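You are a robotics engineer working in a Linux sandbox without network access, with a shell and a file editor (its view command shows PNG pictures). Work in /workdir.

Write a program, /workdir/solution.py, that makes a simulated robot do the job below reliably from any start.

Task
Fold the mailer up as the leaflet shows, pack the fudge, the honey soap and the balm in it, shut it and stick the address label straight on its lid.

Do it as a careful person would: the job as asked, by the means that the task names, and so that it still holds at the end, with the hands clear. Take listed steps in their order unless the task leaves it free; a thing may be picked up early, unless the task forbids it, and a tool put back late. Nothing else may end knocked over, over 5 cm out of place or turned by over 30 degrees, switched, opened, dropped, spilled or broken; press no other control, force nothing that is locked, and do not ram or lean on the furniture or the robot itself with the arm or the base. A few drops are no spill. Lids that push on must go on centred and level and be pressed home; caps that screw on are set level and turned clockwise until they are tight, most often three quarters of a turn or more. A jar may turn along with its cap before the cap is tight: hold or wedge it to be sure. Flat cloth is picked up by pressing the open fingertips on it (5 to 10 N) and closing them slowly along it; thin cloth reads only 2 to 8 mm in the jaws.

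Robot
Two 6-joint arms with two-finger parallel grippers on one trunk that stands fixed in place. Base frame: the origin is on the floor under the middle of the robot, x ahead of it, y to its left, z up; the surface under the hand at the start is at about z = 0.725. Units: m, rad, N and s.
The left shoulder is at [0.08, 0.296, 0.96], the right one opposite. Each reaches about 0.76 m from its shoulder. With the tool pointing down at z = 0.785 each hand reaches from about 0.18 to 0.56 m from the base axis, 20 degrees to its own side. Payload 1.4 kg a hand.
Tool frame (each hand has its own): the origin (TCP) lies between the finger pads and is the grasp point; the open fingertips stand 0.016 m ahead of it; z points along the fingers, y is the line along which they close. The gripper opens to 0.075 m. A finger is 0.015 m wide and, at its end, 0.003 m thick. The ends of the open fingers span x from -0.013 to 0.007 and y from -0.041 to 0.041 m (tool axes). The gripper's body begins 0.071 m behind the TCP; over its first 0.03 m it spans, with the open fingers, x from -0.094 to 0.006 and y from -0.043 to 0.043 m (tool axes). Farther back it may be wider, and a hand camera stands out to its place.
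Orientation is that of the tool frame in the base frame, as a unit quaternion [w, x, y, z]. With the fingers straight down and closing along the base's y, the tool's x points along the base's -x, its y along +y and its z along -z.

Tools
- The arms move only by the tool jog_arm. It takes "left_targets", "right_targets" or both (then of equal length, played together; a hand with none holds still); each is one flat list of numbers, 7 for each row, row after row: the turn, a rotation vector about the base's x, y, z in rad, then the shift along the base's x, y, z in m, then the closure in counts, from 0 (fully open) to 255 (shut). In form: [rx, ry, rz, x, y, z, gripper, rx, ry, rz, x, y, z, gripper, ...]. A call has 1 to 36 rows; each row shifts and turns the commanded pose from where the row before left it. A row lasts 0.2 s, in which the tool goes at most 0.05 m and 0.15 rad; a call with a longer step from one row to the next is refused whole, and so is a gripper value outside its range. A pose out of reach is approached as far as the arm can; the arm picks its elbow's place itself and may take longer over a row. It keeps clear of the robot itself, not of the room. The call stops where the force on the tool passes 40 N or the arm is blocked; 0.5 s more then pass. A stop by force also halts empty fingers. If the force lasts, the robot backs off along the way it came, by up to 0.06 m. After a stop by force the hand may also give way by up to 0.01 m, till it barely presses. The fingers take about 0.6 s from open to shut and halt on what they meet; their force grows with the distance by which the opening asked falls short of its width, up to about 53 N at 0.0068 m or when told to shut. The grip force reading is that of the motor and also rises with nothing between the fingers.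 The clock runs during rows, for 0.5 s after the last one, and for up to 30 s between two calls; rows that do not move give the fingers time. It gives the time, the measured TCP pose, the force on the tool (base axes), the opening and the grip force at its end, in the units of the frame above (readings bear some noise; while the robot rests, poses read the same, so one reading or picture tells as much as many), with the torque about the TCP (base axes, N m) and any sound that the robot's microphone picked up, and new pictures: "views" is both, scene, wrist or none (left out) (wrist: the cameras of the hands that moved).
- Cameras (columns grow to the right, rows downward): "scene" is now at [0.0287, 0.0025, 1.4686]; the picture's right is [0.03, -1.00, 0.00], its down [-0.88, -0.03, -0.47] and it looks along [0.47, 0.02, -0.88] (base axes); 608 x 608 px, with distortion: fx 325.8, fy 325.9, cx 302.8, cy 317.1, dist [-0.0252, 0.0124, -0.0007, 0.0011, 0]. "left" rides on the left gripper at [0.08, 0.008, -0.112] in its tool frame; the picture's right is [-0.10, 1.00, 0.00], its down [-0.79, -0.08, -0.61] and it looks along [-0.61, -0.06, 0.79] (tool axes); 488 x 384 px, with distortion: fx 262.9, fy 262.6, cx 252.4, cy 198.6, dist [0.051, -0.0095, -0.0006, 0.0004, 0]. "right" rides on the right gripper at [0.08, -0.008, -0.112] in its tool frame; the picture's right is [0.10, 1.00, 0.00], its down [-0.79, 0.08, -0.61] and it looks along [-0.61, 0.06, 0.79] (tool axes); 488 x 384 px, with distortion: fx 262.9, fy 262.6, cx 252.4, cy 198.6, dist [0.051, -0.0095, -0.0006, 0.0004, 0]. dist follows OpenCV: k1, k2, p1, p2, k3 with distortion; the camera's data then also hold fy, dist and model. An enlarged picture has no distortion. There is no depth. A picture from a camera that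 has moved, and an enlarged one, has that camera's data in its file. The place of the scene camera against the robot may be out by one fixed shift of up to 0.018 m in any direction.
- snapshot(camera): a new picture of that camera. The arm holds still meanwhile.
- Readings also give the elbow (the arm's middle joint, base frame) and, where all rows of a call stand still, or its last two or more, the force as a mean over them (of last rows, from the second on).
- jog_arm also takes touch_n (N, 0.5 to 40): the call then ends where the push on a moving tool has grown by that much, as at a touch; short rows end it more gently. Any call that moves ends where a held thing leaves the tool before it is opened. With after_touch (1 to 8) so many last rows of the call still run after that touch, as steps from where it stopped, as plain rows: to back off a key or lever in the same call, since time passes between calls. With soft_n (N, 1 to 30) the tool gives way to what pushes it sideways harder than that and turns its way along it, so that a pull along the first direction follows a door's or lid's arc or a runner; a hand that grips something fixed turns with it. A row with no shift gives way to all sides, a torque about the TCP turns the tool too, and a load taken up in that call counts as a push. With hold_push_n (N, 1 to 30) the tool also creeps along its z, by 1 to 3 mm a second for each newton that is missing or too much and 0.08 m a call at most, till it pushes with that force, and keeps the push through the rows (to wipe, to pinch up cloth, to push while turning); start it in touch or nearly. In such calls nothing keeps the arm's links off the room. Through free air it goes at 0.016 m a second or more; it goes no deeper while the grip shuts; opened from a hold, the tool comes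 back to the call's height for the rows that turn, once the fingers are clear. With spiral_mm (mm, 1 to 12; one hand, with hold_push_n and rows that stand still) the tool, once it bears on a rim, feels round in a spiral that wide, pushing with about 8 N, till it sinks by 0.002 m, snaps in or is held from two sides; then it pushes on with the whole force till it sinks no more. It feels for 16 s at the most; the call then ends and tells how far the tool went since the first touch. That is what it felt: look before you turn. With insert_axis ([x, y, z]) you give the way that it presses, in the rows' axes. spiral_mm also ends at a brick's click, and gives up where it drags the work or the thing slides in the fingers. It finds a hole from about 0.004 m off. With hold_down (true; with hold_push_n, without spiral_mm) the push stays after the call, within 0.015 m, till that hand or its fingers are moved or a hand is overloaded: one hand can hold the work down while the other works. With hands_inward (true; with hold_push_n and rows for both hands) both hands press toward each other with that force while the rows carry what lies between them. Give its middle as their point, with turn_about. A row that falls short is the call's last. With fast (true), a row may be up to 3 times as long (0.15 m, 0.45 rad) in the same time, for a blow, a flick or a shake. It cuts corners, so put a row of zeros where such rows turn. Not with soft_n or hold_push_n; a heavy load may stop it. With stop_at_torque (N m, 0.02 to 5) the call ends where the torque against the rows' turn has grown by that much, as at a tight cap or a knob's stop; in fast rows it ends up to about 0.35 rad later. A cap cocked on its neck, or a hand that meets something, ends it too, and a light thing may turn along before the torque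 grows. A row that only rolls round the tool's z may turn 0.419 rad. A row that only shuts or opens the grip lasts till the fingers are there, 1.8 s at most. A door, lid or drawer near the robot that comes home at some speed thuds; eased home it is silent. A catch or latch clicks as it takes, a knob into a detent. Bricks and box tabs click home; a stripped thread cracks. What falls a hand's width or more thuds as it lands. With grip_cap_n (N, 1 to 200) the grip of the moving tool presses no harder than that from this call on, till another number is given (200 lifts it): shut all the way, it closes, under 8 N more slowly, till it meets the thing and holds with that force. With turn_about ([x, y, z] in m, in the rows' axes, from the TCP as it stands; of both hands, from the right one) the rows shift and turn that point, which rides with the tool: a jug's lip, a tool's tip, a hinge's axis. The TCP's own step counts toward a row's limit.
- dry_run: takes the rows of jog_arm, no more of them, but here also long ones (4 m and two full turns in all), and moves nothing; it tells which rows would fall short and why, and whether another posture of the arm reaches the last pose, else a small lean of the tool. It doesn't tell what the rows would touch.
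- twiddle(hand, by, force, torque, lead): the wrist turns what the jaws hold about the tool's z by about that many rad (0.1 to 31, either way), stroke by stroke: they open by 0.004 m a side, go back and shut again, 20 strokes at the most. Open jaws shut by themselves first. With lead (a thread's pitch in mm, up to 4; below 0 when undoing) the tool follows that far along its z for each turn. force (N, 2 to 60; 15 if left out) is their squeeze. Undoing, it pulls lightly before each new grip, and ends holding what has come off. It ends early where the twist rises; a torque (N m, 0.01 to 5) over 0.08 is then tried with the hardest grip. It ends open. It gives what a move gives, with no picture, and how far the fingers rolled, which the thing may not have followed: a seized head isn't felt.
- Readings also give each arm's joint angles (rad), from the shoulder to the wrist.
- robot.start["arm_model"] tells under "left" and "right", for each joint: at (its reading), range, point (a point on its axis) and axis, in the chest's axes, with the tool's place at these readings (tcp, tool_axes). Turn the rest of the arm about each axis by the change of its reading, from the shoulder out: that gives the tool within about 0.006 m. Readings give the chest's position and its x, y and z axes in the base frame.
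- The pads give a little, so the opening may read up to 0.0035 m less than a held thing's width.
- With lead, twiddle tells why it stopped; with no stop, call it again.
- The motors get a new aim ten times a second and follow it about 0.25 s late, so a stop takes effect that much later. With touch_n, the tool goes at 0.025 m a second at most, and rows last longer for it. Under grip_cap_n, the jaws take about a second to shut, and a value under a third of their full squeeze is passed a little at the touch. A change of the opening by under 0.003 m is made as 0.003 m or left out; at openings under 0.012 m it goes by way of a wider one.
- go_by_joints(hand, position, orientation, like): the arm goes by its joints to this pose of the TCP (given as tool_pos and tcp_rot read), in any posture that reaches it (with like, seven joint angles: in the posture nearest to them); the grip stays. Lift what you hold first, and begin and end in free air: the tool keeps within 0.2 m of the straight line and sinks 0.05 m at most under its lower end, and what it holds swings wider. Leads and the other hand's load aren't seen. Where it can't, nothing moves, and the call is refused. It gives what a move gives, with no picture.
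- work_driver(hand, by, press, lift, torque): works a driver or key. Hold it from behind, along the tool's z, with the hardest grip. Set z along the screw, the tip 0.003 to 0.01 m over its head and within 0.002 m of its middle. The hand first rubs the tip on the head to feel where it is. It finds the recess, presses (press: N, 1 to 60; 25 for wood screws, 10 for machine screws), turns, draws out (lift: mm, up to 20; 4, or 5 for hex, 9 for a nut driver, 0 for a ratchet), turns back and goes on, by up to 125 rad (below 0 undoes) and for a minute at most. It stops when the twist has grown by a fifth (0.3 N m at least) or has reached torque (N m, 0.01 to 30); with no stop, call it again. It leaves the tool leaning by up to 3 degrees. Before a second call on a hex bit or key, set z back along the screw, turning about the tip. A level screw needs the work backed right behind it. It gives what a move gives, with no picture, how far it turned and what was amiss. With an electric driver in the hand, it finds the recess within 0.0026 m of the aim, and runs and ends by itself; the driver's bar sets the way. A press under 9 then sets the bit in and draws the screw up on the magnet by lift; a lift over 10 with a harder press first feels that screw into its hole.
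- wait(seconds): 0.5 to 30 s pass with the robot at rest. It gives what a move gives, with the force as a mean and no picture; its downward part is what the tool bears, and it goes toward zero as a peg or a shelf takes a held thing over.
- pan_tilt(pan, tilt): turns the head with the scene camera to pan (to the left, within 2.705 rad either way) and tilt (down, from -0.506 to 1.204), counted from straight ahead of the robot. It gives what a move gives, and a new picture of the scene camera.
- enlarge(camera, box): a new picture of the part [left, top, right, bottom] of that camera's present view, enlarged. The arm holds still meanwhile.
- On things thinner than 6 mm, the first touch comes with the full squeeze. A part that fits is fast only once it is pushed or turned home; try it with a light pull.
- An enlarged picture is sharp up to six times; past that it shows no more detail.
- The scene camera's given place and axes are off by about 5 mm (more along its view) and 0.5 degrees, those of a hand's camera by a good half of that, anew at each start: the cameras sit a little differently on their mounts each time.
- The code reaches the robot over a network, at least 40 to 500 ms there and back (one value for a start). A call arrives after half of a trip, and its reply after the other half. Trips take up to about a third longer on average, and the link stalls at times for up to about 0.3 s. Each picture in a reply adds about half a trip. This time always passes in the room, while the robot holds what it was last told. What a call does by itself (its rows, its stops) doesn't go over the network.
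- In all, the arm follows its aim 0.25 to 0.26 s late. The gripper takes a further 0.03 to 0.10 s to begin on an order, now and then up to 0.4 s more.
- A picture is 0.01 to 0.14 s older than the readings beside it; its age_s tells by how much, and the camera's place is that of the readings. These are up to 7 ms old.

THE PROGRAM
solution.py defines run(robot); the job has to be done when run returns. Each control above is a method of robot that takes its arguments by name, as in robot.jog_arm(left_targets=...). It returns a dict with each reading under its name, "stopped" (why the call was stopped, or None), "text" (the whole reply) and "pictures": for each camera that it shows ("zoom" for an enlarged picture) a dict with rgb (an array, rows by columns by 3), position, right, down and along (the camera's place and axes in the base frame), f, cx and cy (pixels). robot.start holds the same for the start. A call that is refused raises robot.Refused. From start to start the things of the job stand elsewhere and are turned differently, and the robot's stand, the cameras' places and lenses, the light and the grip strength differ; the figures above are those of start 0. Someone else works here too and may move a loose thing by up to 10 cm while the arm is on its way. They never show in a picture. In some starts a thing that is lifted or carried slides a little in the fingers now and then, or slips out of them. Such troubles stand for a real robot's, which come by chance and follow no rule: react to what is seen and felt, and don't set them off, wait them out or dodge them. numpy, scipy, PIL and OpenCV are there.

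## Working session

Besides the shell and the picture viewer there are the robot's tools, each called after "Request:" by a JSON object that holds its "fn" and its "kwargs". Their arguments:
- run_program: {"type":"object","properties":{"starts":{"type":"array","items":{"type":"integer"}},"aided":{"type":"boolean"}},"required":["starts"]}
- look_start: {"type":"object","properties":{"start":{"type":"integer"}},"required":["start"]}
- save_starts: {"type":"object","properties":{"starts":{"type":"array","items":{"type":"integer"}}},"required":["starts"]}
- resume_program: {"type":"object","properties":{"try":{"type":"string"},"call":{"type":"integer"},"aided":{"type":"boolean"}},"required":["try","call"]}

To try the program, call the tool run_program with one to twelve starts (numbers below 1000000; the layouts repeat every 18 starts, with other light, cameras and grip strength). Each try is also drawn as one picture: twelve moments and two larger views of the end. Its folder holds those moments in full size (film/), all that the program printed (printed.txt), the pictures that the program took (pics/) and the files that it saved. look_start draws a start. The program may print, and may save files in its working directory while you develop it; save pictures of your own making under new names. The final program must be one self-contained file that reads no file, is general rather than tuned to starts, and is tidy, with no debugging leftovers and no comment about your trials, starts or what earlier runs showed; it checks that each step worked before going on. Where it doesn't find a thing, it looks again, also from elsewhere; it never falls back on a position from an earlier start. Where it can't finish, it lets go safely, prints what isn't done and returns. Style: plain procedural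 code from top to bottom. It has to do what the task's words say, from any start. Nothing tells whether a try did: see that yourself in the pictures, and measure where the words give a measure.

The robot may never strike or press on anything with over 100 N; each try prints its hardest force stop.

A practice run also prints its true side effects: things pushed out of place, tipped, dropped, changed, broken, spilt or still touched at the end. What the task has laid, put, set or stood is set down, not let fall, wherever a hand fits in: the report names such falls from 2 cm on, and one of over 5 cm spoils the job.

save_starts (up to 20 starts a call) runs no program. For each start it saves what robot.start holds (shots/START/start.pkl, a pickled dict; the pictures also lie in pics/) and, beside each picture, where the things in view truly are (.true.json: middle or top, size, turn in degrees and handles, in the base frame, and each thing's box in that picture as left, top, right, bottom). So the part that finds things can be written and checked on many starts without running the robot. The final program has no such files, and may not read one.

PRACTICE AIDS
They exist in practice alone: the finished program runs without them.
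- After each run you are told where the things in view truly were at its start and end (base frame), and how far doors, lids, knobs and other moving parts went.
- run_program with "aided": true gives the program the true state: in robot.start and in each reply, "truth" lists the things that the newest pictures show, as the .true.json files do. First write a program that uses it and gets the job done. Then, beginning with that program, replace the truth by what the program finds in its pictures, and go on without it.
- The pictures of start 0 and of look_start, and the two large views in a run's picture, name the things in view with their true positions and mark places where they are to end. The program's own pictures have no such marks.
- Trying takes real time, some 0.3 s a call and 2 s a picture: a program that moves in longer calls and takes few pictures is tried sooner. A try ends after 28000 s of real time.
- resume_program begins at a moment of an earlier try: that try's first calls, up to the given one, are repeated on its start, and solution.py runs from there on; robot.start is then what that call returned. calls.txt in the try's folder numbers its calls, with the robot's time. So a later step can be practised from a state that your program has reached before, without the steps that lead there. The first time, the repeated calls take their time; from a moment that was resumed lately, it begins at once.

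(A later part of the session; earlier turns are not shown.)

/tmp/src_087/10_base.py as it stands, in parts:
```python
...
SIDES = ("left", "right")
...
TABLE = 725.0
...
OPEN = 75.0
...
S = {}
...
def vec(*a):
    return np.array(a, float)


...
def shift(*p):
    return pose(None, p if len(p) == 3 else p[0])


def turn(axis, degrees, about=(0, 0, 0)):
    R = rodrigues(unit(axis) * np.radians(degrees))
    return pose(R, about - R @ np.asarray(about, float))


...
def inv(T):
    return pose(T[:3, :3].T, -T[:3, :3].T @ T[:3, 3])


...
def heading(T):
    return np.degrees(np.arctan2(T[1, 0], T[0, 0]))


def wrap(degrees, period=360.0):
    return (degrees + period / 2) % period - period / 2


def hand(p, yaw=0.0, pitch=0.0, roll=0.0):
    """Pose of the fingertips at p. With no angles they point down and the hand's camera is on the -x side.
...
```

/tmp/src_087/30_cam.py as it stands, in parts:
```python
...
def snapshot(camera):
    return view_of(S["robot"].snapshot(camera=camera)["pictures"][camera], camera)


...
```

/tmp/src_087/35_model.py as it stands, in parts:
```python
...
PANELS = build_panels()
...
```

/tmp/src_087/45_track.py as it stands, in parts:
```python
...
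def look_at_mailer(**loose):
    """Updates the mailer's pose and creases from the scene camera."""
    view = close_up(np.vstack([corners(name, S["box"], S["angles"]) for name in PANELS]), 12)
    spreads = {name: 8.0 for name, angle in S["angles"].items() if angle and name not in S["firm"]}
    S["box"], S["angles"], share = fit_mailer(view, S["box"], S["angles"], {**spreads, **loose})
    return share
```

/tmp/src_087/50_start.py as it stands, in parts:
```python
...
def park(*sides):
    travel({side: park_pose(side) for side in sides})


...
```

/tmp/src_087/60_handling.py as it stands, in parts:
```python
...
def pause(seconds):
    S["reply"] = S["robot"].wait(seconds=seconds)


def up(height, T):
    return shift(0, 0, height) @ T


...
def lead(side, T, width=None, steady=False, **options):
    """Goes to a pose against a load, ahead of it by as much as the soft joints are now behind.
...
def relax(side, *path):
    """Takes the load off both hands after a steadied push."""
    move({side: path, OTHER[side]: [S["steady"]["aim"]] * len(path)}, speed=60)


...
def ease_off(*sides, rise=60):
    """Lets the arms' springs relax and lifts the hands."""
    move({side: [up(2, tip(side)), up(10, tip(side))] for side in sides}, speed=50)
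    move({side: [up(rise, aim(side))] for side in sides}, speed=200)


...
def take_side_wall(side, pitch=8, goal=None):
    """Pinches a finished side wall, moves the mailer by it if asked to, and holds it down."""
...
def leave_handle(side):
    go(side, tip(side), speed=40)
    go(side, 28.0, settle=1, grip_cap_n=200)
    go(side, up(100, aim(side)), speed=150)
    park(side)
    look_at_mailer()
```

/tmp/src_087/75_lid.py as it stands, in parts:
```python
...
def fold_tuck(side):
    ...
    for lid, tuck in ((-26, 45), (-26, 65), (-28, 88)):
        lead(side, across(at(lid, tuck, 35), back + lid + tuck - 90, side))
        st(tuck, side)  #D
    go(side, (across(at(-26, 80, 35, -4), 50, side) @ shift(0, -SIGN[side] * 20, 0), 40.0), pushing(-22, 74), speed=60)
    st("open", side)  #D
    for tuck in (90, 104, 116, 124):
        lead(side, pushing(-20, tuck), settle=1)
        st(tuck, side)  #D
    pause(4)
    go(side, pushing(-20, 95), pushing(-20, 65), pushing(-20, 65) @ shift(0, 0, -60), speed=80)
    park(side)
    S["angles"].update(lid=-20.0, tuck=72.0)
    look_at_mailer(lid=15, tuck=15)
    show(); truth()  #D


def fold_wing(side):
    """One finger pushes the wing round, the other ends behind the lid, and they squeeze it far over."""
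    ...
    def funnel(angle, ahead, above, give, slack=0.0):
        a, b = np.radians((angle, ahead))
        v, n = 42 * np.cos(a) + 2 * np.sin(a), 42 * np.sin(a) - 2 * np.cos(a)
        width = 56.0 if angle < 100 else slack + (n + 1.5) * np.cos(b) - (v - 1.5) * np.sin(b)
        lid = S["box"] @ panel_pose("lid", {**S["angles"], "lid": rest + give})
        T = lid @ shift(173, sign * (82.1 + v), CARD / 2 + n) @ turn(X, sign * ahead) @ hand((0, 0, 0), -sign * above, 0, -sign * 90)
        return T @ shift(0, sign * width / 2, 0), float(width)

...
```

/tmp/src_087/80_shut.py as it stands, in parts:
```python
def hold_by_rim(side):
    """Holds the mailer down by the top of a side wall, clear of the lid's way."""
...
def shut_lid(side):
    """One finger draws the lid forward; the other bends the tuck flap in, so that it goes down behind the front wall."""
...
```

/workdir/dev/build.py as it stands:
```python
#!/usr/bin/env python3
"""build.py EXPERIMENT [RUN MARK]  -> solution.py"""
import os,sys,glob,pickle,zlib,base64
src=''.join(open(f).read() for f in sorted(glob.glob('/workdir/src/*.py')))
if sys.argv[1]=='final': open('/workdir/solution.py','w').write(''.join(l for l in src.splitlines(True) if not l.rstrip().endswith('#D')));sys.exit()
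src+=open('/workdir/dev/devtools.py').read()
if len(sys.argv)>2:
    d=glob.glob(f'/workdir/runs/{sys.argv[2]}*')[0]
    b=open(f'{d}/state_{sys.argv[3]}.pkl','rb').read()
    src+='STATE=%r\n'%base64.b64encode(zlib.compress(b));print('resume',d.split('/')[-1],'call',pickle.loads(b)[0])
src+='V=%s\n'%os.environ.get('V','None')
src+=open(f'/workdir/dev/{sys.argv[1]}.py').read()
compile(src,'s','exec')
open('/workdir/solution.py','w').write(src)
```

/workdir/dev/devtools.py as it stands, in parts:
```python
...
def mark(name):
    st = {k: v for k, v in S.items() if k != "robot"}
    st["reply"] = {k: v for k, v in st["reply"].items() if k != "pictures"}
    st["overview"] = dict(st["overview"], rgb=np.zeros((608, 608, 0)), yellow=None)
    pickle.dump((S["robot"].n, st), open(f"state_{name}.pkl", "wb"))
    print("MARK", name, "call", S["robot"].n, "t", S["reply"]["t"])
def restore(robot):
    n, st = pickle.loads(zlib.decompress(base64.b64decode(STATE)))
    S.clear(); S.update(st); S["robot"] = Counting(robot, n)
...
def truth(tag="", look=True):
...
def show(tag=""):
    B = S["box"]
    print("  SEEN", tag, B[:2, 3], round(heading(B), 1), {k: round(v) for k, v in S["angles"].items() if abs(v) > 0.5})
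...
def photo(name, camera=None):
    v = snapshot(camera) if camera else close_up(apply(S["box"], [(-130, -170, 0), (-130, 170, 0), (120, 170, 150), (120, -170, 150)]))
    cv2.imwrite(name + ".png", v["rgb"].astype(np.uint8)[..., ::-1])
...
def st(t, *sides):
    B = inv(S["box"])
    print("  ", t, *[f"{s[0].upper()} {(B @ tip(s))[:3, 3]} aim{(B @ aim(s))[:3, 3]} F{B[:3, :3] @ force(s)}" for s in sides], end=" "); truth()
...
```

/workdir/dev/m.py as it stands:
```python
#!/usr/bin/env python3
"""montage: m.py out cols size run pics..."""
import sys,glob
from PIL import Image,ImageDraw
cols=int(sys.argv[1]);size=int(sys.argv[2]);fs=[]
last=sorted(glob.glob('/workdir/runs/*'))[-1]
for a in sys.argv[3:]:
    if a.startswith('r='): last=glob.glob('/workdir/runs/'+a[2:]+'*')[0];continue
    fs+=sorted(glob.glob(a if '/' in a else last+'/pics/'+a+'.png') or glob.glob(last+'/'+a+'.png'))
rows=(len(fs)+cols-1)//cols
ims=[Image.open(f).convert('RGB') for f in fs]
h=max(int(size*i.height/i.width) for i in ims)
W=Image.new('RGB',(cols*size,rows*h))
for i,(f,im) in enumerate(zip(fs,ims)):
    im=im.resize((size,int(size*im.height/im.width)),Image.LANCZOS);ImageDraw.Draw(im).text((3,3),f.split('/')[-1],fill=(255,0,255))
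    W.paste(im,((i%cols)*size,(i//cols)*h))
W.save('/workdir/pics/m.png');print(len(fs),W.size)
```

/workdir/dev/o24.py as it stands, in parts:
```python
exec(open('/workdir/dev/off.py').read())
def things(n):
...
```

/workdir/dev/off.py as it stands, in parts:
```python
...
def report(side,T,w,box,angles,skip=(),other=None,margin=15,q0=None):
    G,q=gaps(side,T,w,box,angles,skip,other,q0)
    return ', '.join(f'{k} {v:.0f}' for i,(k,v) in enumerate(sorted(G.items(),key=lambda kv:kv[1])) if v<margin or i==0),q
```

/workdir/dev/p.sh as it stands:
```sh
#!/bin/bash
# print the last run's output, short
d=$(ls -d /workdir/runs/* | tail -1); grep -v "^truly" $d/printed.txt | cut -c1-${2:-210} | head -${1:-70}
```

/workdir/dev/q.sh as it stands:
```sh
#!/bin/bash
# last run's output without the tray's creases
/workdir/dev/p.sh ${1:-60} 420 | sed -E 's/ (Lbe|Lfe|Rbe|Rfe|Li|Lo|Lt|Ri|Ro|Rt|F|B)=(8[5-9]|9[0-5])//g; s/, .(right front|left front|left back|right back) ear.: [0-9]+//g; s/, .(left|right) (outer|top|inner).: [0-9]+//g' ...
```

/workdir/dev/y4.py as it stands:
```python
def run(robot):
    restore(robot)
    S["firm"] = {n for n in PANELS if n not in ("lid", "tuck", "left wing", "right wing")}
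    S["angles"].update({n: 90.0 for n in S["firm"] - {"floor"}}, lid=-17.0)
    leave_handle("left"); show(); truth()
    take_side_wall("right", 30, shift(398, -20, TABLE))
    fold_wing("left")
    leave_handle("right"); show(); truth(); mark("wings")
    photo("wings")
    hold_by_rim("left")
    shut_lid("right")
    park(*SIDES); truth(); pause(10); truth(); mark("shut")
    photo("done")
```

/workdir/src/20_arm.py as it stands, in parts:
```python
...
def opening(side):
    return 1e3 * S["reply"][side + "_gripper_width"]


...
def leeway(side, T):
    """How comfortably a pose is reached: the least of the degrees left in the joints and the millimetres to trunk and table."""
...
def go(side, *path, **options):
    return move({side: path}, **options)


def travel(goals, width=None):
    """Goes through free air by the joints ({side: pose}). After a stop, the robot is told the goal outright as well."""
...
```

View /workdir/pics/m.png

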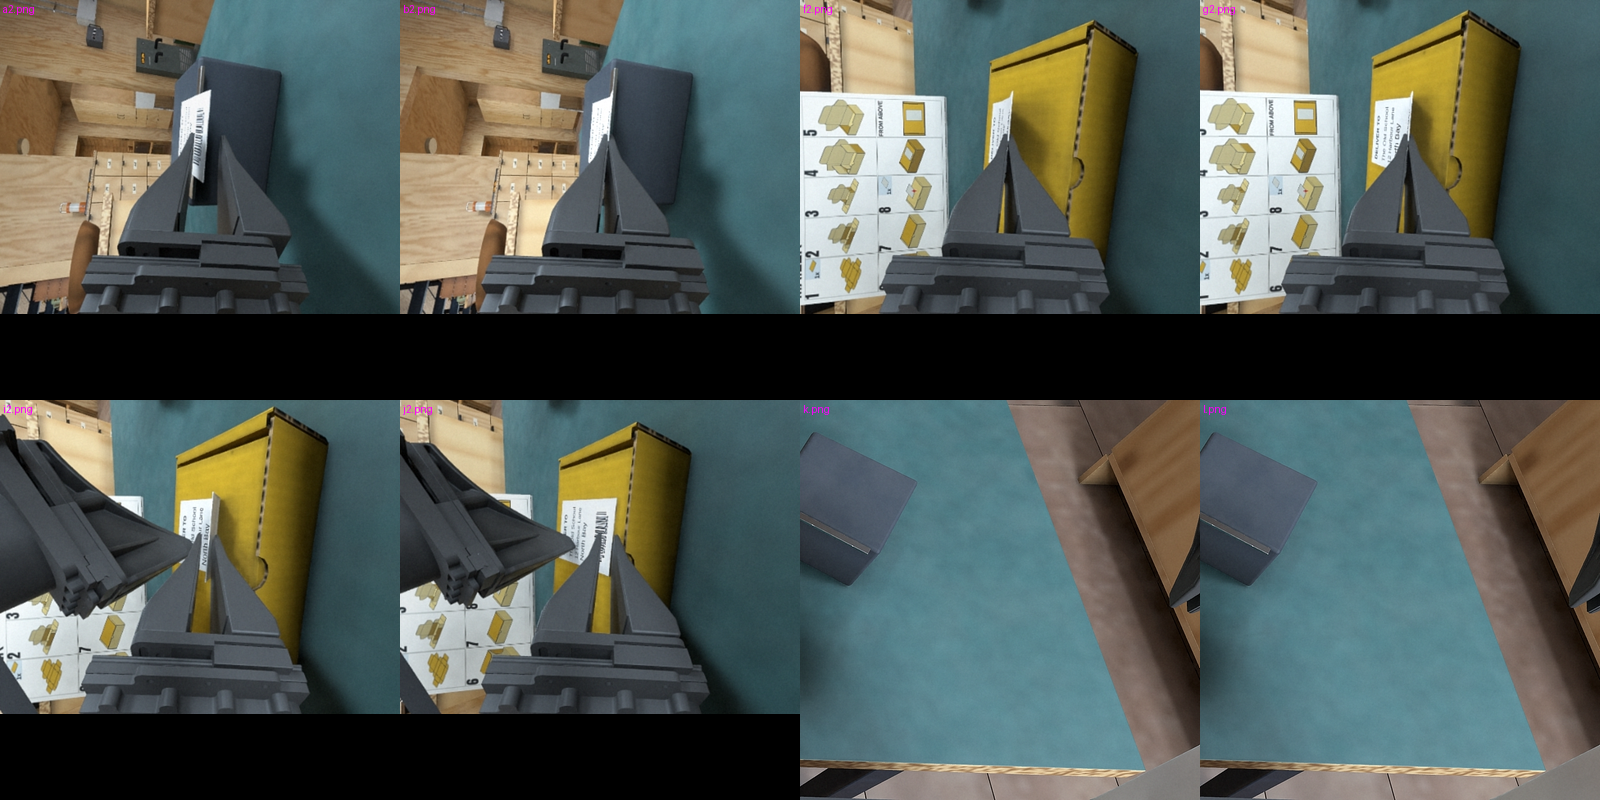

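```bash
cd /workdir; cat > dev/o26.py <<'EOF'
exec(open('/workdir/dev/off.py').read())
A={n:90.0 for n in PANELS}; A.update(lid=-14,tuck=78); A["left wing"]=A["right wing"]=94
for bx,by in ((378,-20),(400,30)):
  box=shift(bx,by,TABLE)
  print(bx,by)
  for name,p,pitch,w in (("far",(-40,-25,95),36,48),("top",(-12,-28,75),36,48),("mid",(-8,-30,45),33,48),("low",(-2,-30,8),30,56),("low",(-2,30,8),30,54),("push",(2,-26,9),30,0),("push",(2,28,9),30,0)):
    print(" ",name,p,report("left",box@hand(p,0,pitch),w,box,A,skip=("floor",),margin=14)[0])
  for p,w in (((-40,0,95),49),((-22,0,75),49),((-12,0,42),49),((0,0,8),57)):
    print("  balm",p,report("left",box@hand(p,-90,28),w,box,A,skip=("floor",),margin=14)[0])
EOF
python dev/o26.py
```

```text
378 -20
  far (-40, -25, 95) cam-robot 17
  top (-12, -28, 75) plate-tuck 6
  mid (-8, -30, 45) plate-right wing -1
  low (-2, -30, 8) plate-right wing -4, plate-right top 8, plate-right inner 8, plate-front 12, fA-right front ear 12, plate-right outer 14
  low (-2, 30, 8) plate-left wing -3, plate-left inner 9, plate-left top 9, plate-front 12, fB-left front ear 13
  push (2, -26, 9) plate-right wing 8
  push (2, 28, 9) plate-left wing 6
  balm (-40, 0, 95) plate-tuck 22
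  balm (-22, 0, 75) plate-tuck 6
  balm (-12, 0, 42) motor-tuck 12
  balm (0, 0, 8) motor-tuck -0, plate-lid 5, fA-front 8, fB-back 9, cam-left wing 12
400 30
  far (-40, -25, 95) fA-front 34
  top (-12, -28, 75) plate-tuck 6
  mid (-8, -30, 45) plate-right wing -1
  low (-2, -30, 8) plate-right wing -4, plate-right top 8, plate-right inner 8, plate-front 12, fA-right front ear 12, plate-right outer 14
  low (-2, 30, 8) plate-left wing -3, plate-left inner 9, plate-left top 9, plate-front 12, fB-left front ear 13
  push (2, -26, 9) plate-right wing 8
  push (2, 28, 9) plate-left wing 6
  balm (-40, 0, 95) plate-tuck 22
  balm (-22, 0, 75) plate-tuck 6
  balm (-12, 0, 42) motor-tuck 12
  balm (0, 0, 8) motor-tuck -0, plate-lid 5, fA-front 8, fB-back 9, cam-left wing 12
```

```bash
cd /workdir && cat > dev/o26.py <<'EOF'
exec(open('/workdir/dev/off.py').read())
A={n:90.0 for n in PANELS}; A.update(lid=-14,tuck=78); A["left wing"]=A["right wing"]=94
box=shift(385,0,TABLE)
for name,p,pitch,w in (("top",(-20,-12,78),38,48),("mid",(-9,-12,48),33,48),("low",(-1,-12,8),29,56)):
    print(" ",name,p,report("left",box@hand(p,0,pitch),w,box,A,skip=("floor",),margin=16)[0])
for s in (1,-1): print("  push",report("left",box@hand((2,s*27,9),0,30,s*9),0,box,A,skip=("floor",),margin=16)[0])
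for yaw in (-55,-65,-75):
  for pitch in (22,30):
    print(yaw,pitch,*[report("left",box@hand(p,yaw,pitch),w,box,A,skip=("floor",),margin=14)[0]+" |" for p,w in (((-22,0,75),49),((-10,0,42),49),((0,0,8),57))])
EOF
python dev/o26.py
```

```text
  top (-20, -12, 78) plate-tuck 19
  mid (-9, -12, 48) plate-tuck 16
  low (-1, -12, 8) plate-right wing 13, plate-front 14
  push plate-lid 14
  push plate-lid 14
-55 22 plate-tuck -8 | motor-tuck 11, plate-lid 12 | plate-lid -7, fA-front 7, plate-right wing 12, fB-back 12 |
-55 30 plate-tuck -5 | fA-front 15 | plate-lid 1, fA-front 4 |
-65 22 plate-tuck -6 | motor-tuck 15 | plate-lid -5, fA-front 7, motor-tuck 11, fB-back 12 |
-65 30 plate-tuck -3 | fA-front 13 | plate-lid 3, fA-front 4 |
-75 22 plate-tuck -1 | motor-tuck 13 | plate-lid 2, fA-front 6, motor-tuck 7, fB-back 13 |
-75 30 plate-tuck -2 | fA-front 13 | fA-front 4, plate-lid 7 |
```

```bash
cd /workdir && cat > dev/o26.py <<'EOF'
exec(open('/workdir/dev/off.py').read())
box=shift(385,0,TABLE)
for lid in (-24,-32):
  A={n:90.0 for n in PANELS}; A.update(lid=lid,tuck=78); A["left wing"]=A["right wing"]=94
  print("lid",lid)
  for name,p,pitch,w in (("top",(-8,-15,78),28,48),("mid",(-2,-15,48),27,48),("low",(2,-15,8),26,56),("low",(2,-30,8),26,56)):
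    print(" ",name,p,report("left",box@hand(p,0,pitch),w,box,A,skip=("floor",),margin=16)[0])
  for s in (1,): print("  push",report("left",box@hand((2,s*27,9),0,26,s*9),0,box,A,skip=("floor",),margin=16)[0])
  for yaw in (-90,):
    for pitch in (10,20,28):
      print(" ",yaw,pitch,*[report("left",box@hand(p,yaw,pitch),w,box,A,skip=("floor",),margin=14)[0]+" |" for p,w in (((-8,0,75),49),((-3,0,42),49),((0,0,10),56))])
EOF
python dev/o26.py
```

```text
lid -24
  top (-8, -15, 78) plate-tuck 10
  mid (-2, -15, 48) plate-right wing 14
  low (2, -15, 8) plate-right wing 11
  low (2, -30, 8) plate-right wing -4, fA-right inner 9, plate-right top 10, fA-right front ear 13, plate-right outer 15
  push plate-lid 14
  -90 10 plate-right wing 2 | plate-right wing -7 | plate-right wing -6, plate-lid 11, fB-back 13, fA-front 13 |
  -90 20 plate-right wing 18 | plate-right wing 9 | plate-lid 10, plate-right wing 11, fB-back 12, fA-front 12 |
  -90 28 plate-tuck 15 | fA-front 23 | plate-lid 8, fB-back 9, fA-front 9 |
lid -32
  top (-8, -15, 78) plate-tuck 28
  mid (-2, -15, 48) plate-right wing 15
  low (2, -15, 8) plate-right wing 11
  low (2, -30, 8) plate-right wing -4, fA-right inner 9, plate-right top 10, fA-right front ear 13, plate-right outer 15
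  push plate-lid 20
  -90 10 plate-right wing 13 | plate-right wing -7 | plate-right wing -7, fB-lid 13, fB-back 13, fA-front 13 |
  -90 20 plate-right wing 25 | plate-right wing 10 | plate-right wing 10, fB-lid 11, fB-back 12, fA-front 12 |
  -90 28 fA-front 27 | fA-front 23 | fB-back 9, fB-lid 9, fA-front 9 |
```

```bash
cd /workdir && cat > src/78_pack.py <<'EOF'


# ---------------------------------------------------------------- packing

def grasp(name, pitch):
    """The left hand round a good, across its width; for the round balm, from any side."""
    T = S["goods"][name]
    p = T[:3, 3] * (1, 1, 0) + (0, 0, TABLE + 6)
    yaws = range(-90, 91, 30) if name == "balm" else heading(T) + vec(0, 180)
    best = max((hand(p, yaw, pitch) for yaw in yaws), key=lambda G: min(25, leeway("left", G), leeway("left", up(90, G))))
    return best if min(leeway("left", best), leeway("left", up(90, best))) > 2 else None


def pack(name):
    """Sets a good down in the middle of the mailer and slides it to its side."""
    width, sign = GOODS[name][1], {"fudge": -1, "soap": 1, "balm": 0}[name]
    yaw, pitch = (-90, 22) if name == "balm" else (0, 27)
    G = grasp(name, pitch)
    travel({"left": up(70, G)}, OPEN)
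    go("left", up(25, G), G, speed=100, settle=1)
    go("left", width + 12.0)
    go("left", 0.0, grip_cap_n=6, settle=4); st(("gripped", opening("left")), "left")  #D
    go("left", up(100, G), speed=120)
    way = [S["box"] @ hand((u, sign * 12, w), yaw, pitch) for u, w in ((-30, 105), (-6, 82), (-1, 50), (1, 14), (1, 8))]
    travel({"left": way[0]})
    go("left", *way[1:4], speed=80, settle=1)
    lead("left", way[4], speed=30, settle=1); st(("down", opening("left")), "left")  #D
    go("left", width + 8.0, grip_cap_n=200, settle=1)
    go("left", way[2], speed=80)
    if sign:
        def pusher(v, w, roll):
            return S["box"] @ hand((1, sign * v, w), 0, pitch, sign * roll)
        start, end = 12 - width / 2 - 9, 76 - width - 3
        go("left", (pusher(start, 45, 0), 0.0), pusher(start, 10, 0), speed=80, settle=1)
        go("left", pusher(end - 6, 10, 9), speed=30, settle=1)
        lead("left", pusher(end, 10, 9), speed=30, settle=1); st("pushed", "left")  #D
        go("left", pusher(end - 12, 12, 5), pusher(0, 50, 0), speed=80)
    go("left", way[1], way[0], speed=120)
EOF
python - <<'EOF'
p='/workdir/src/78_pack.py'; s=open(p).read()
s=s.replace('''def grasp(''','''GOODS = {"fudge": (90, 48), "soap": (70, 45), "balm": (49, 49)}


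def grasp(''',1)
open(p,'w').write(s)
p='/workdir/src/75_lid.py'; s=open(p).read()
s=s.replace('''    pause(4)
    relax(side, funnel(130, 8, 6, 5, 5), funnel(105, 16, 12, 5, 11), funnel(80, 25, 25, 5))''','''    for give in (-10, -26):
        lead(side, *funnel(160, 5, 6, give), steady=True, settle=1)
        st(give, side)  #D
    pause(3)
    relax(side, funnel(130, 8, 6, -10, 5), funnel(105, 16, 12, -8, 11), funnel(80, 25, 25, -8))''')
open(p,'w').write(s)
open('/workdir/dev/y4.py','w').write('''def goods():
    snapshot("scene"); S["goods"] = {}
    for n, k in (("fudge", "fudge"), ("soap", "honey soap"), ("balm", "balm")):
        t = S["robot"].fresh.get(k)
        if t:
            S["goods"][n] = shift(1e3 * np.array(t["centre"]) + (21, -1.5, 0)) @ turn(Z, t["yaw"])
            print("   ", n, (inv(S["box"]) @ S["goods"][n])[:3, 3], round(wrap(t["yaw"] - heading(S["box"]), 180)), t["tilt"], end="")
    print()
def run(robot):
    restore(robot)
    S["firm"] = {n for n in PANELS if n not in ("lid", "tuck", "left wing", "right wing")}
    S["angles"].update({n: 90.0 for n in S["firm"] - {"floor"}}, lid=-17.0)
    leave_handle("left"); show(); truth()
    take_side_wall("right", 30, shift(398, -20, TABLE))
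    fold_wing("left")
    leave_handle("right"); show(); truth(); mark("wings")
    goods()
    hold_by_rim("right")
    for name in GOODS:
        pack(name); park("left"); goods(); photo(name); mark(name)
    ease_off("right"); park("right"); look_at_mailer(); show(); truth(); goods(); photo("packed"); mark("packed")
    hold_by_rim("left")
    shut_lid("right")
    park(*SIDES); truth(); pause(10); truth(); mark("shut")
    photo("done")
''')
EOF
python dev/build.py y4 081 rwing
```

```text
resume 081_start0 call 477
```

Request:
{"fn": "resume_program", "kwargs": {"try": "081_start0", "call": 477, "aided": true}}

```text
start 0: the program ran to its end; ended at 930 s after 186 calls; force stops 3, the hardest at 50 N; side effects: balm was let fall 4 cm into its place; picture: runs/091_start0/film.png
truly, at the start (base frame, m): mailer middle [0.406, -0.031, 0.726], turned -90.0 degrees; fudge middle [0.55, 0.192, 0.734], turned 158.0 degrees; mailer inside top [0.41, -0.031, 0.728], turned -90.0 degrees; honey soap middle [0.38, 0.367, 0.734], turned -55.0 degrees; balm middle [0.502, 0.295, 0.734], turned 175.0 degrees; address label middle [0.464, -0.336, 0.8], turned -123.0 degrees; mailer left inner wall middle [0.405, 0.164, 0.726], turned to 0.0 degrees (shut 90.0, open 0.0); mailer left wall top middle [0.405, 0.129, 0.726], turned to 0.0 degrees (shut 90.0, open 0.0); mailer left outer wall middle [0.406, 0.094, 0.726], turned to -0.0 degrees (shut 90.0, open 0.0); label feeder middle [0.498, -0.358, 0.762], turned -123.0 degrees; mailer left front ear middle [0.319, 0.084, 0.726], turned to -0.0 degrees (shut 90.0, open 0.0); mailer left back ear middle [0.492, 0.085, 0.726], turned to 0.0 degrees (shut 90.0, open 0.0); mailer left lid wing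 middle [0.58, 0.075, 0.726], turned to 0.0 degrees (shut 90.0, open 0.0); mailer front wall middle [0.318, -0.031, 0.726], turned to 0.0 degrees (shut 90.0, open 0.0); mailer right inner wall middle [0.406, -0.225, 0.726], turned to 0.0 degrees (shut 90.0, open 0.0); mailer back wall middle [0.494, -0.03, 0.726], turned to -0.0 degrees (shut 90.0, open 0.0)
truly, at the end (base frame, m): mailer middle [0.401, -0.066, 0.726], turned -112.0 degrees; fudge middle [0.39, -0.101, 0.737], turned -179.0 degrees; mailer inside top [0.405, -0.067, 0.728], turned -112.0 degrees; honey soap middle [0.408, -0.006, 0.737], turned -19.0 degrees; balm middle [0.369, -0.052, 0.752], turned -140.0 degrees; address label middle [0.464, -0.336, 0.8], turned -123.0 degrees; label feeder middle [0.498, -0.358, 0.762], turned -123.0 degrees; mailer right lid wing middle [0.416, -0.168, 0.849], turned to 73.6 degrees (shut 90.0, open 0.0); mailer right wall top middle [0.366, -0.149, 0.79], turned to 89.6 degrees (shut 90.0, open 0.0); mailer right outer wall middle [0.365, -0.152, 0.758], turned to 89.6 degrees (shut 90.0, open 0.0); mailer right inner wall middle [0.368, -0.146, 0.759], turned to 89.8 degrees (shut 90.0, open 0.0); mailer right front ear middle [0.337, -0.137, 0.757], turned to 89.5 degrees (shut 90.0, open 0.0); mailer tuck flap middle [0.464, -0.092, 0.913], turned to 65.4 degrees (shut 90.0, open 0.0)
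truly, parts that move: mailer left inner wall turns from 90 (shut) to 0 (open) degrees: 0 at the start, 0 to 96 on the way, 96 at the end; mailer left wall top turns from 90 (shut) to 0 (open) degrees: 0 at the start, 0 to 86.2 on the way, 83.3 at the end; mailer left outer wall turns from 90 (shut) to 0 (open) degrees: -0 at the start, -0 to 90.4 on the way, 89.6 at the end; mailer left front ear turns from 90 (shut) to 0 (open) degrees: -0 at the start, -0 to 90.1 on the way, 89.5 at the end; mailer left back ear turns from 90 (shut) to 0 (open) degrees: 0 at the start, 0 to 0 on the way, 0 at the end; mailer left lid wing turns from 90 (shut) to 0 (open) degrees: 0 at the start, 0 to 172 on the way, 93.5 at the end; mailer front wall turns from 90 (shut) to 0 (open) degrees: 0 at the start, 0 to 90.8 on the way, 90 at the end; mailer right inner wall turns from 90 (shut) to 0 (open) degrees: 0 at the start, 0 to 89.8 on the way, 89.8 at the end
90 Lfe=90 Li=96 Lw=94 Lo=90 Lt=83 L=-16 Rw=91 Rt=90 T=78
   (50, 80) R [-24.9  -7.9 115.9] aim[-23.9  -8.1 117. ] F[ 2.1  0.6 -1.3] T 629  box[393, -42, 726],-115,0 F=90 Lfe=90 Li=96 Lw=94 Lo=90 Lt=83 L=-16 Rw=91 Rt=90 T=78
46.9
   (51, 92) R [-25.4  -8.3 113. ] aim[-24.2  -8.1 114.3] F[-2.  -0.4 -1.3] T 631  box[393, -42, 726],-115,0 F=90 Lfe=90 Li=96 Lw=94 Lo=90 Lt=83 L=-16 Rw=91 Rt=90 T=78
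42.9
   (52, 103) R [-23.5  -8.7 110.5] aim[-22.3  -8.1 111.2] F[-1.2 -1.5 -0.4] T 635  box[393, -42, 726],-115,0 F=90 Lfe=90 Li=96 Lw=94 Lo=90 Lt=83 L=-16 Rw=91 Rt=90 T=78
39.0
   (54, 114) R [-23.5  -7.5 106.4] aim[-21.7  -7.4 107.2] F[ 2.3  2.8 -0.7] T 637  box[393, -42, 726],-115,0 F=90 Lfe=90 Li=96 Lw=94 Lo=90 Lt=83 L=-16 Rw=91 Rt=90 T=78
35.0
   (62, 116) R [-27.9  -9.6  94.7] aim[-25.8  -7.9  95.9] F[ 3.2  3.3 -0.9] T 639  box[393, -42, 726],-115,0 F=90 Lfe=90 Li=96 Lo=90 Lt=83 L=-16 Rfe=90 Ri=90 Rw=91 Rt=90
35.0
   (71, 112) R [-30.8  -7.4  83.2] aim[-30.3  -6.2  82.7] F[0.1 0.3 2. ] T 641  box[393, -42, 726],-115,0 B=91 F=90 Lfe=90 Li=96 Lo=90 Lt=83 L=-16 Ri=90 Ro=90 Rt=90
35.0
MARK entered call 642 t 896.1
   (73, 18, 43.0) R [-37.8  -8.4  80.6] aim[-37.9  -6.9  81. ] F[-1.2 -2.2  0.7] T 644  box[393, -42, 726],-115,0 F=90 Lfe=90 Li=96 Lw=94 Lo=90 Lt=83 Rfe=90 Ri=90 Ro=90 Rt=90
   (76, 12, 48.0) R [-41.8  -7.2  81. ] aim[-42.9  -6.6  80. ] F[-2.1 -2.   0.1] T 646  box[393, -42, 726],-115,0 F=90 Lfe=90 Li=96 Lw=94 Lo=90 Lt=83 Rfe=90 Ri=90 Ro=90 Rt=90
   (83, 8, 50.0) R [-46.4  -7.5  72.3] aim[-47.2  -7.3  70.7] F[-0.7  0.5  2.2] T 648  box[393, -42, 726],-115,0 F=90 Lfe=90 Li=96 Lw=94 Lo=90 Lt=83 Rfe=90 Ri=90 Ro=90 Rt=90
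   (90, 5, 50.0) R [-47.8  -9.   62.1] aim[-47.7  -7.9  61.8] F[-1.8 -2.7 -0.5] T 650  box[393, -42, 726],-115,0 B=91 F=90 Lfe=90 Li=96 Lo=90 Lt=83 Rfe=90 Ri=90 Ro=90 Rt=90
   (92, 5, 50.0) R [-47.6  -8.1  60.7] aim[-46.9  -6.9  60.3] F[-0.8 -0.7  1.6] T 652  box[393, -42, 726],-115,0 B=91 F=90 Lfe=90 Li=96 Lo=90 Lt=83 Rfe=90 Ri=90 Ro=90 Rt=90
MARK pressed call 653 t 902.9
   held R [-47.6  -8.1  60.7] aim[-46.9  -6.9  60.3] F[-1.4  0.   1. ] T 655  box[393, -42, 726],-115,0 B=91 F=90 Lfe=90 Li=96 Lo=90 Lt=83 Rfe=90 Ri=90 Ro=90 Rt=90
   free R [-48.1  -8.9 129.7] aim[-47.6  -8.2 130.7] F[ 2.6  3.2 -1.3] T 658  box[393, -42, 726],-115,0 F=90 Lfe=90 Li=96 Lw=94 Lo=90 Lt=83 L=-16 Rw=91 Rt=90 T=78
T 660  box[401, -66, 726],-112,0 Ri=90 Rw=74 Ro=90 Rt=90 T=65
T 662  box[401, -66, 726],-112,0 Ri=90 Rw=74 Ro=90 Rt=90 T=65
MARK shut call 662 t 929.1
```

```bash
cd /workdir && dev/q.sh 100 170 | grep -v '^[0-9]' | sed -n 14,52p; python dev/m.py 4 400 fudge soap packed done
```

```text
   (162, 5, 6, 5) L [ 61.1  42.8 118.3] aim[ 61.8  42.4 117.6] F[-1.2  2.8  1.9] T 512  box[378, -19, 727],-91,0 Lw=160 L=-12 Rw=92 T=78
   -10 L [ 74.5  42.4 114.7] aim[ 76.1  43.8 114.5] F[-4.5  1.3  1.2] T 514  box[378, -19, 727],-91,0 Lw=163 L=-22 T=78
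   -26 L [ 87.2  44.  109.7] aim[ 90.4  45.7 107.5] F[-4.7 -0.1  1.9] T 516  box[378, -19, 726],-91,0 Lw=172 L=-28 T=78
  SEEN  [399.  -21.1] -1.0 {'left wing': 96, 'back': 90, 'lid': -18, 'front': 90, 'tuck': 80, 'right wing': 96}
T 522  box[378, -19, 726],-91,0 L=-17 Rw=92 T=78
  SEEN  [398.8 -20.8] -1.0 {'left wing': 96, 'back': 90, 'lid': -18, 'front': 90, 'tuck': 86, 'right wing': 95}
T 528  box[378, -19, 726],-91,0 Rw=92
MARK wings call 528 t 741.2
    fudge [ 63.3 461.5   9. ] 61 0    soap [ -4.5 386.3   9. ] -54 0    balm [118.8 316.4   9. ] -4 0
   rim R [-10.5 -92.2  66.1] aim[ -10.6 -100.1   56.2] F[ 1.1 -0.8  8.1] T 534  box[378, -19, 726],-91,0 L=-17 Rw=92 T=78
   ('gripped', 47.9) L [ 61.9 461.    6.3] aim[ 63.3 461.5   6. ] F[0.4 1.2 1.3] T 539  box[378, -19, 726],-91,0 L=-17 Rw=92 T=78
   [stop] 542 stopped in row 2 (left hand): the force on the tool passed its limit at 44 N (the readings are from after the stop); the commanded pose is now the mea
   ('down', 47.9) L [  6.5 -23.8   8.9] aim[  1. -12.   8.] F[-1.6  1.3  5.1] T 544  box[398, -34, 726],-110,0 Rw=92
   pushed L [ -2.3 -21.2   6.7] aim[  3.4 -28.1  14.6] F[0.3 5.3 3.2] T 550  box[394, -38, 727],-107,0 Rw=91
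    fudge [ 12.9 -44.5  12. ] 13 0    soap [ -4.5 386.3   9. ] -54 0    balm [118.8 316.4   9. ] -4 0
MARK fudge call 556 t 786.9
   ('gripped', 44.8) L [ -4.4 386.4   6.3] aim[ -4.5 386.3   6. ] F[0.4 1.3 1.3] T 561  box[395, -37, 726],-107,0 Lt=84 L=-15 Rw=91 T=64
   ('down', 44.8) L [ 5.3  9.8 10.4] aim[-2.  13.4  4.3] F[-0.4  1.3  5.6] T 566  box[391, -34, 726],-105,0 Li=96 Rw=91
   pushed L [ 1.7 29.2 10.6] aim[ 1.1 32.6  9. ] F[-1.6  2.1 -0.5] T 572  box[389, -29, 726],-105,0 Li=96 Lt=84 Rw=91
    fudge [  6.9 -44.6  12. ] 9 0    soap [ 8.3 52.5 12. ] -10 0    balm [118.8 316.4   9. ] -4 0
MARK soap call 577 t 821.1
   ('gripped', 47.7) L [118.4 315.7   6.9] aim[118.8 316.4   6. ] F[-0.3 -0.2  0.6] T 582  box[389, -29, 726],-105,0 Li=96 Lt=84 L=-17 Rw=91 T=64
   [stop] 585 stopped in row 9 (left hand): the force on the tool passed its limit at 50 N (the readings are from after the stop); the commanded pose is now the mea
   [stop] 586 stopped in row 7 (left hand): the force on the tool passed its limit at 46 N (the readings are from after the stop); the commanded pose is now the mea
   ('down', 47.9) L [-4.9 -4.8 61.7] aim[-4.9 -4.8 61.7] F[-0.9  3.9  6.5] T 587  box[404, -40, 727],-119,0 Li=96 Lt=83 Rw=91
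    fudge [ 12.1 -55.5  12. ] -3 0    soap [35.5 36.9 12. ] -24 0    balm [ 0.1  0.3 27. ] 33 81
MARK balm call 594 t 850.8
  SEEN  [405.6 -17.1] -3.3 {'left wing': 96, 'back': 90, 'lid': -15, 'front': 90, 'tuck': 86, 'right wing': 95}
T 600  box[402, -39, 726],-117,0 Rw=91
    fudge [  7.8 -59.1  12. ] -1 0    soap [27.5 34.2 12. ] -22 0    balm [-6.4 -3.8 27. ] 35 81
MARK packed call 602 t 857.1
   rim L [-12.1  99.7  48.3] aim[-11.8 100.5  46.1] F[-1.4  0.1  1.3] T 611  box[402, -39, 726],-117,0 Li=96 Lw=94 Lt=83 L=-13
   behind R [ 90.3  -6.4 148.4] aim[ 69.9  -8.  135.6] F[-0.4 -4.3  7.1] T 614  box[395, -36, 726],-114,0 Li=96 Lw=94 Lt=83 L=-31 Rw=91 T=102
   (0, 15, 75.0, 28) R [ 54.2   4.1 153.4] aim[  8.7 -11.5 126.5] F[ 4.2  0.1 14.2] T 617  box[395, -36, 726],-114,0 Li=96 Lw=94 Lt=83 L=-14 Rw=91 T=124
   (15, 10) R [-45.5 -26.7 118.1] aim[-46.6 -26.6 117.3] F[-1.7 -1.   0.3] T 619  box[393, -42, 726],-115,0 Li=96 Lt=83 L=-11 Rw=91 T=80
   (28, 3) R [-20.5  -8.8 132.3] aim[-17.6  -7.9 131.1] F[-2.2 -1.5  0. ] T 621  box[393, -42, 726],-115,0 Li=96 Lw=94 Lt=83 L=-14 Rw=91 T=78
   (40, -6) R [-27.5  -7.6 128.7] aim[-27.2  -7.2 127.6] F[-2.5 -0.9  0.1] T 623  box[393, -42, 726],-115,0 Li=96 Lw=94 Lt=83 L=-15 Rw=91 T=78
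   (48, -12) R [-36.8  -6.9 126.3] aim[-37.3  -7.6 124.4] F[0.6 1.3 0.7] T 625  box[393, -42, 726],-115,0 Li=96 Lw=94 Lt=83 L=-16 Rw=91 T=78
   (48, -10, 62.0) R [-34.1  -8.6 121.1] aim[-31.9  -8.8 121.2] F[ 1.3  1.3 -1.3] T 627  box[393, -42, 726],-115,0 Li=96 Lw=94 Lt=83 L=-16 Rw=91 T=78
4 (1600, 400)
```

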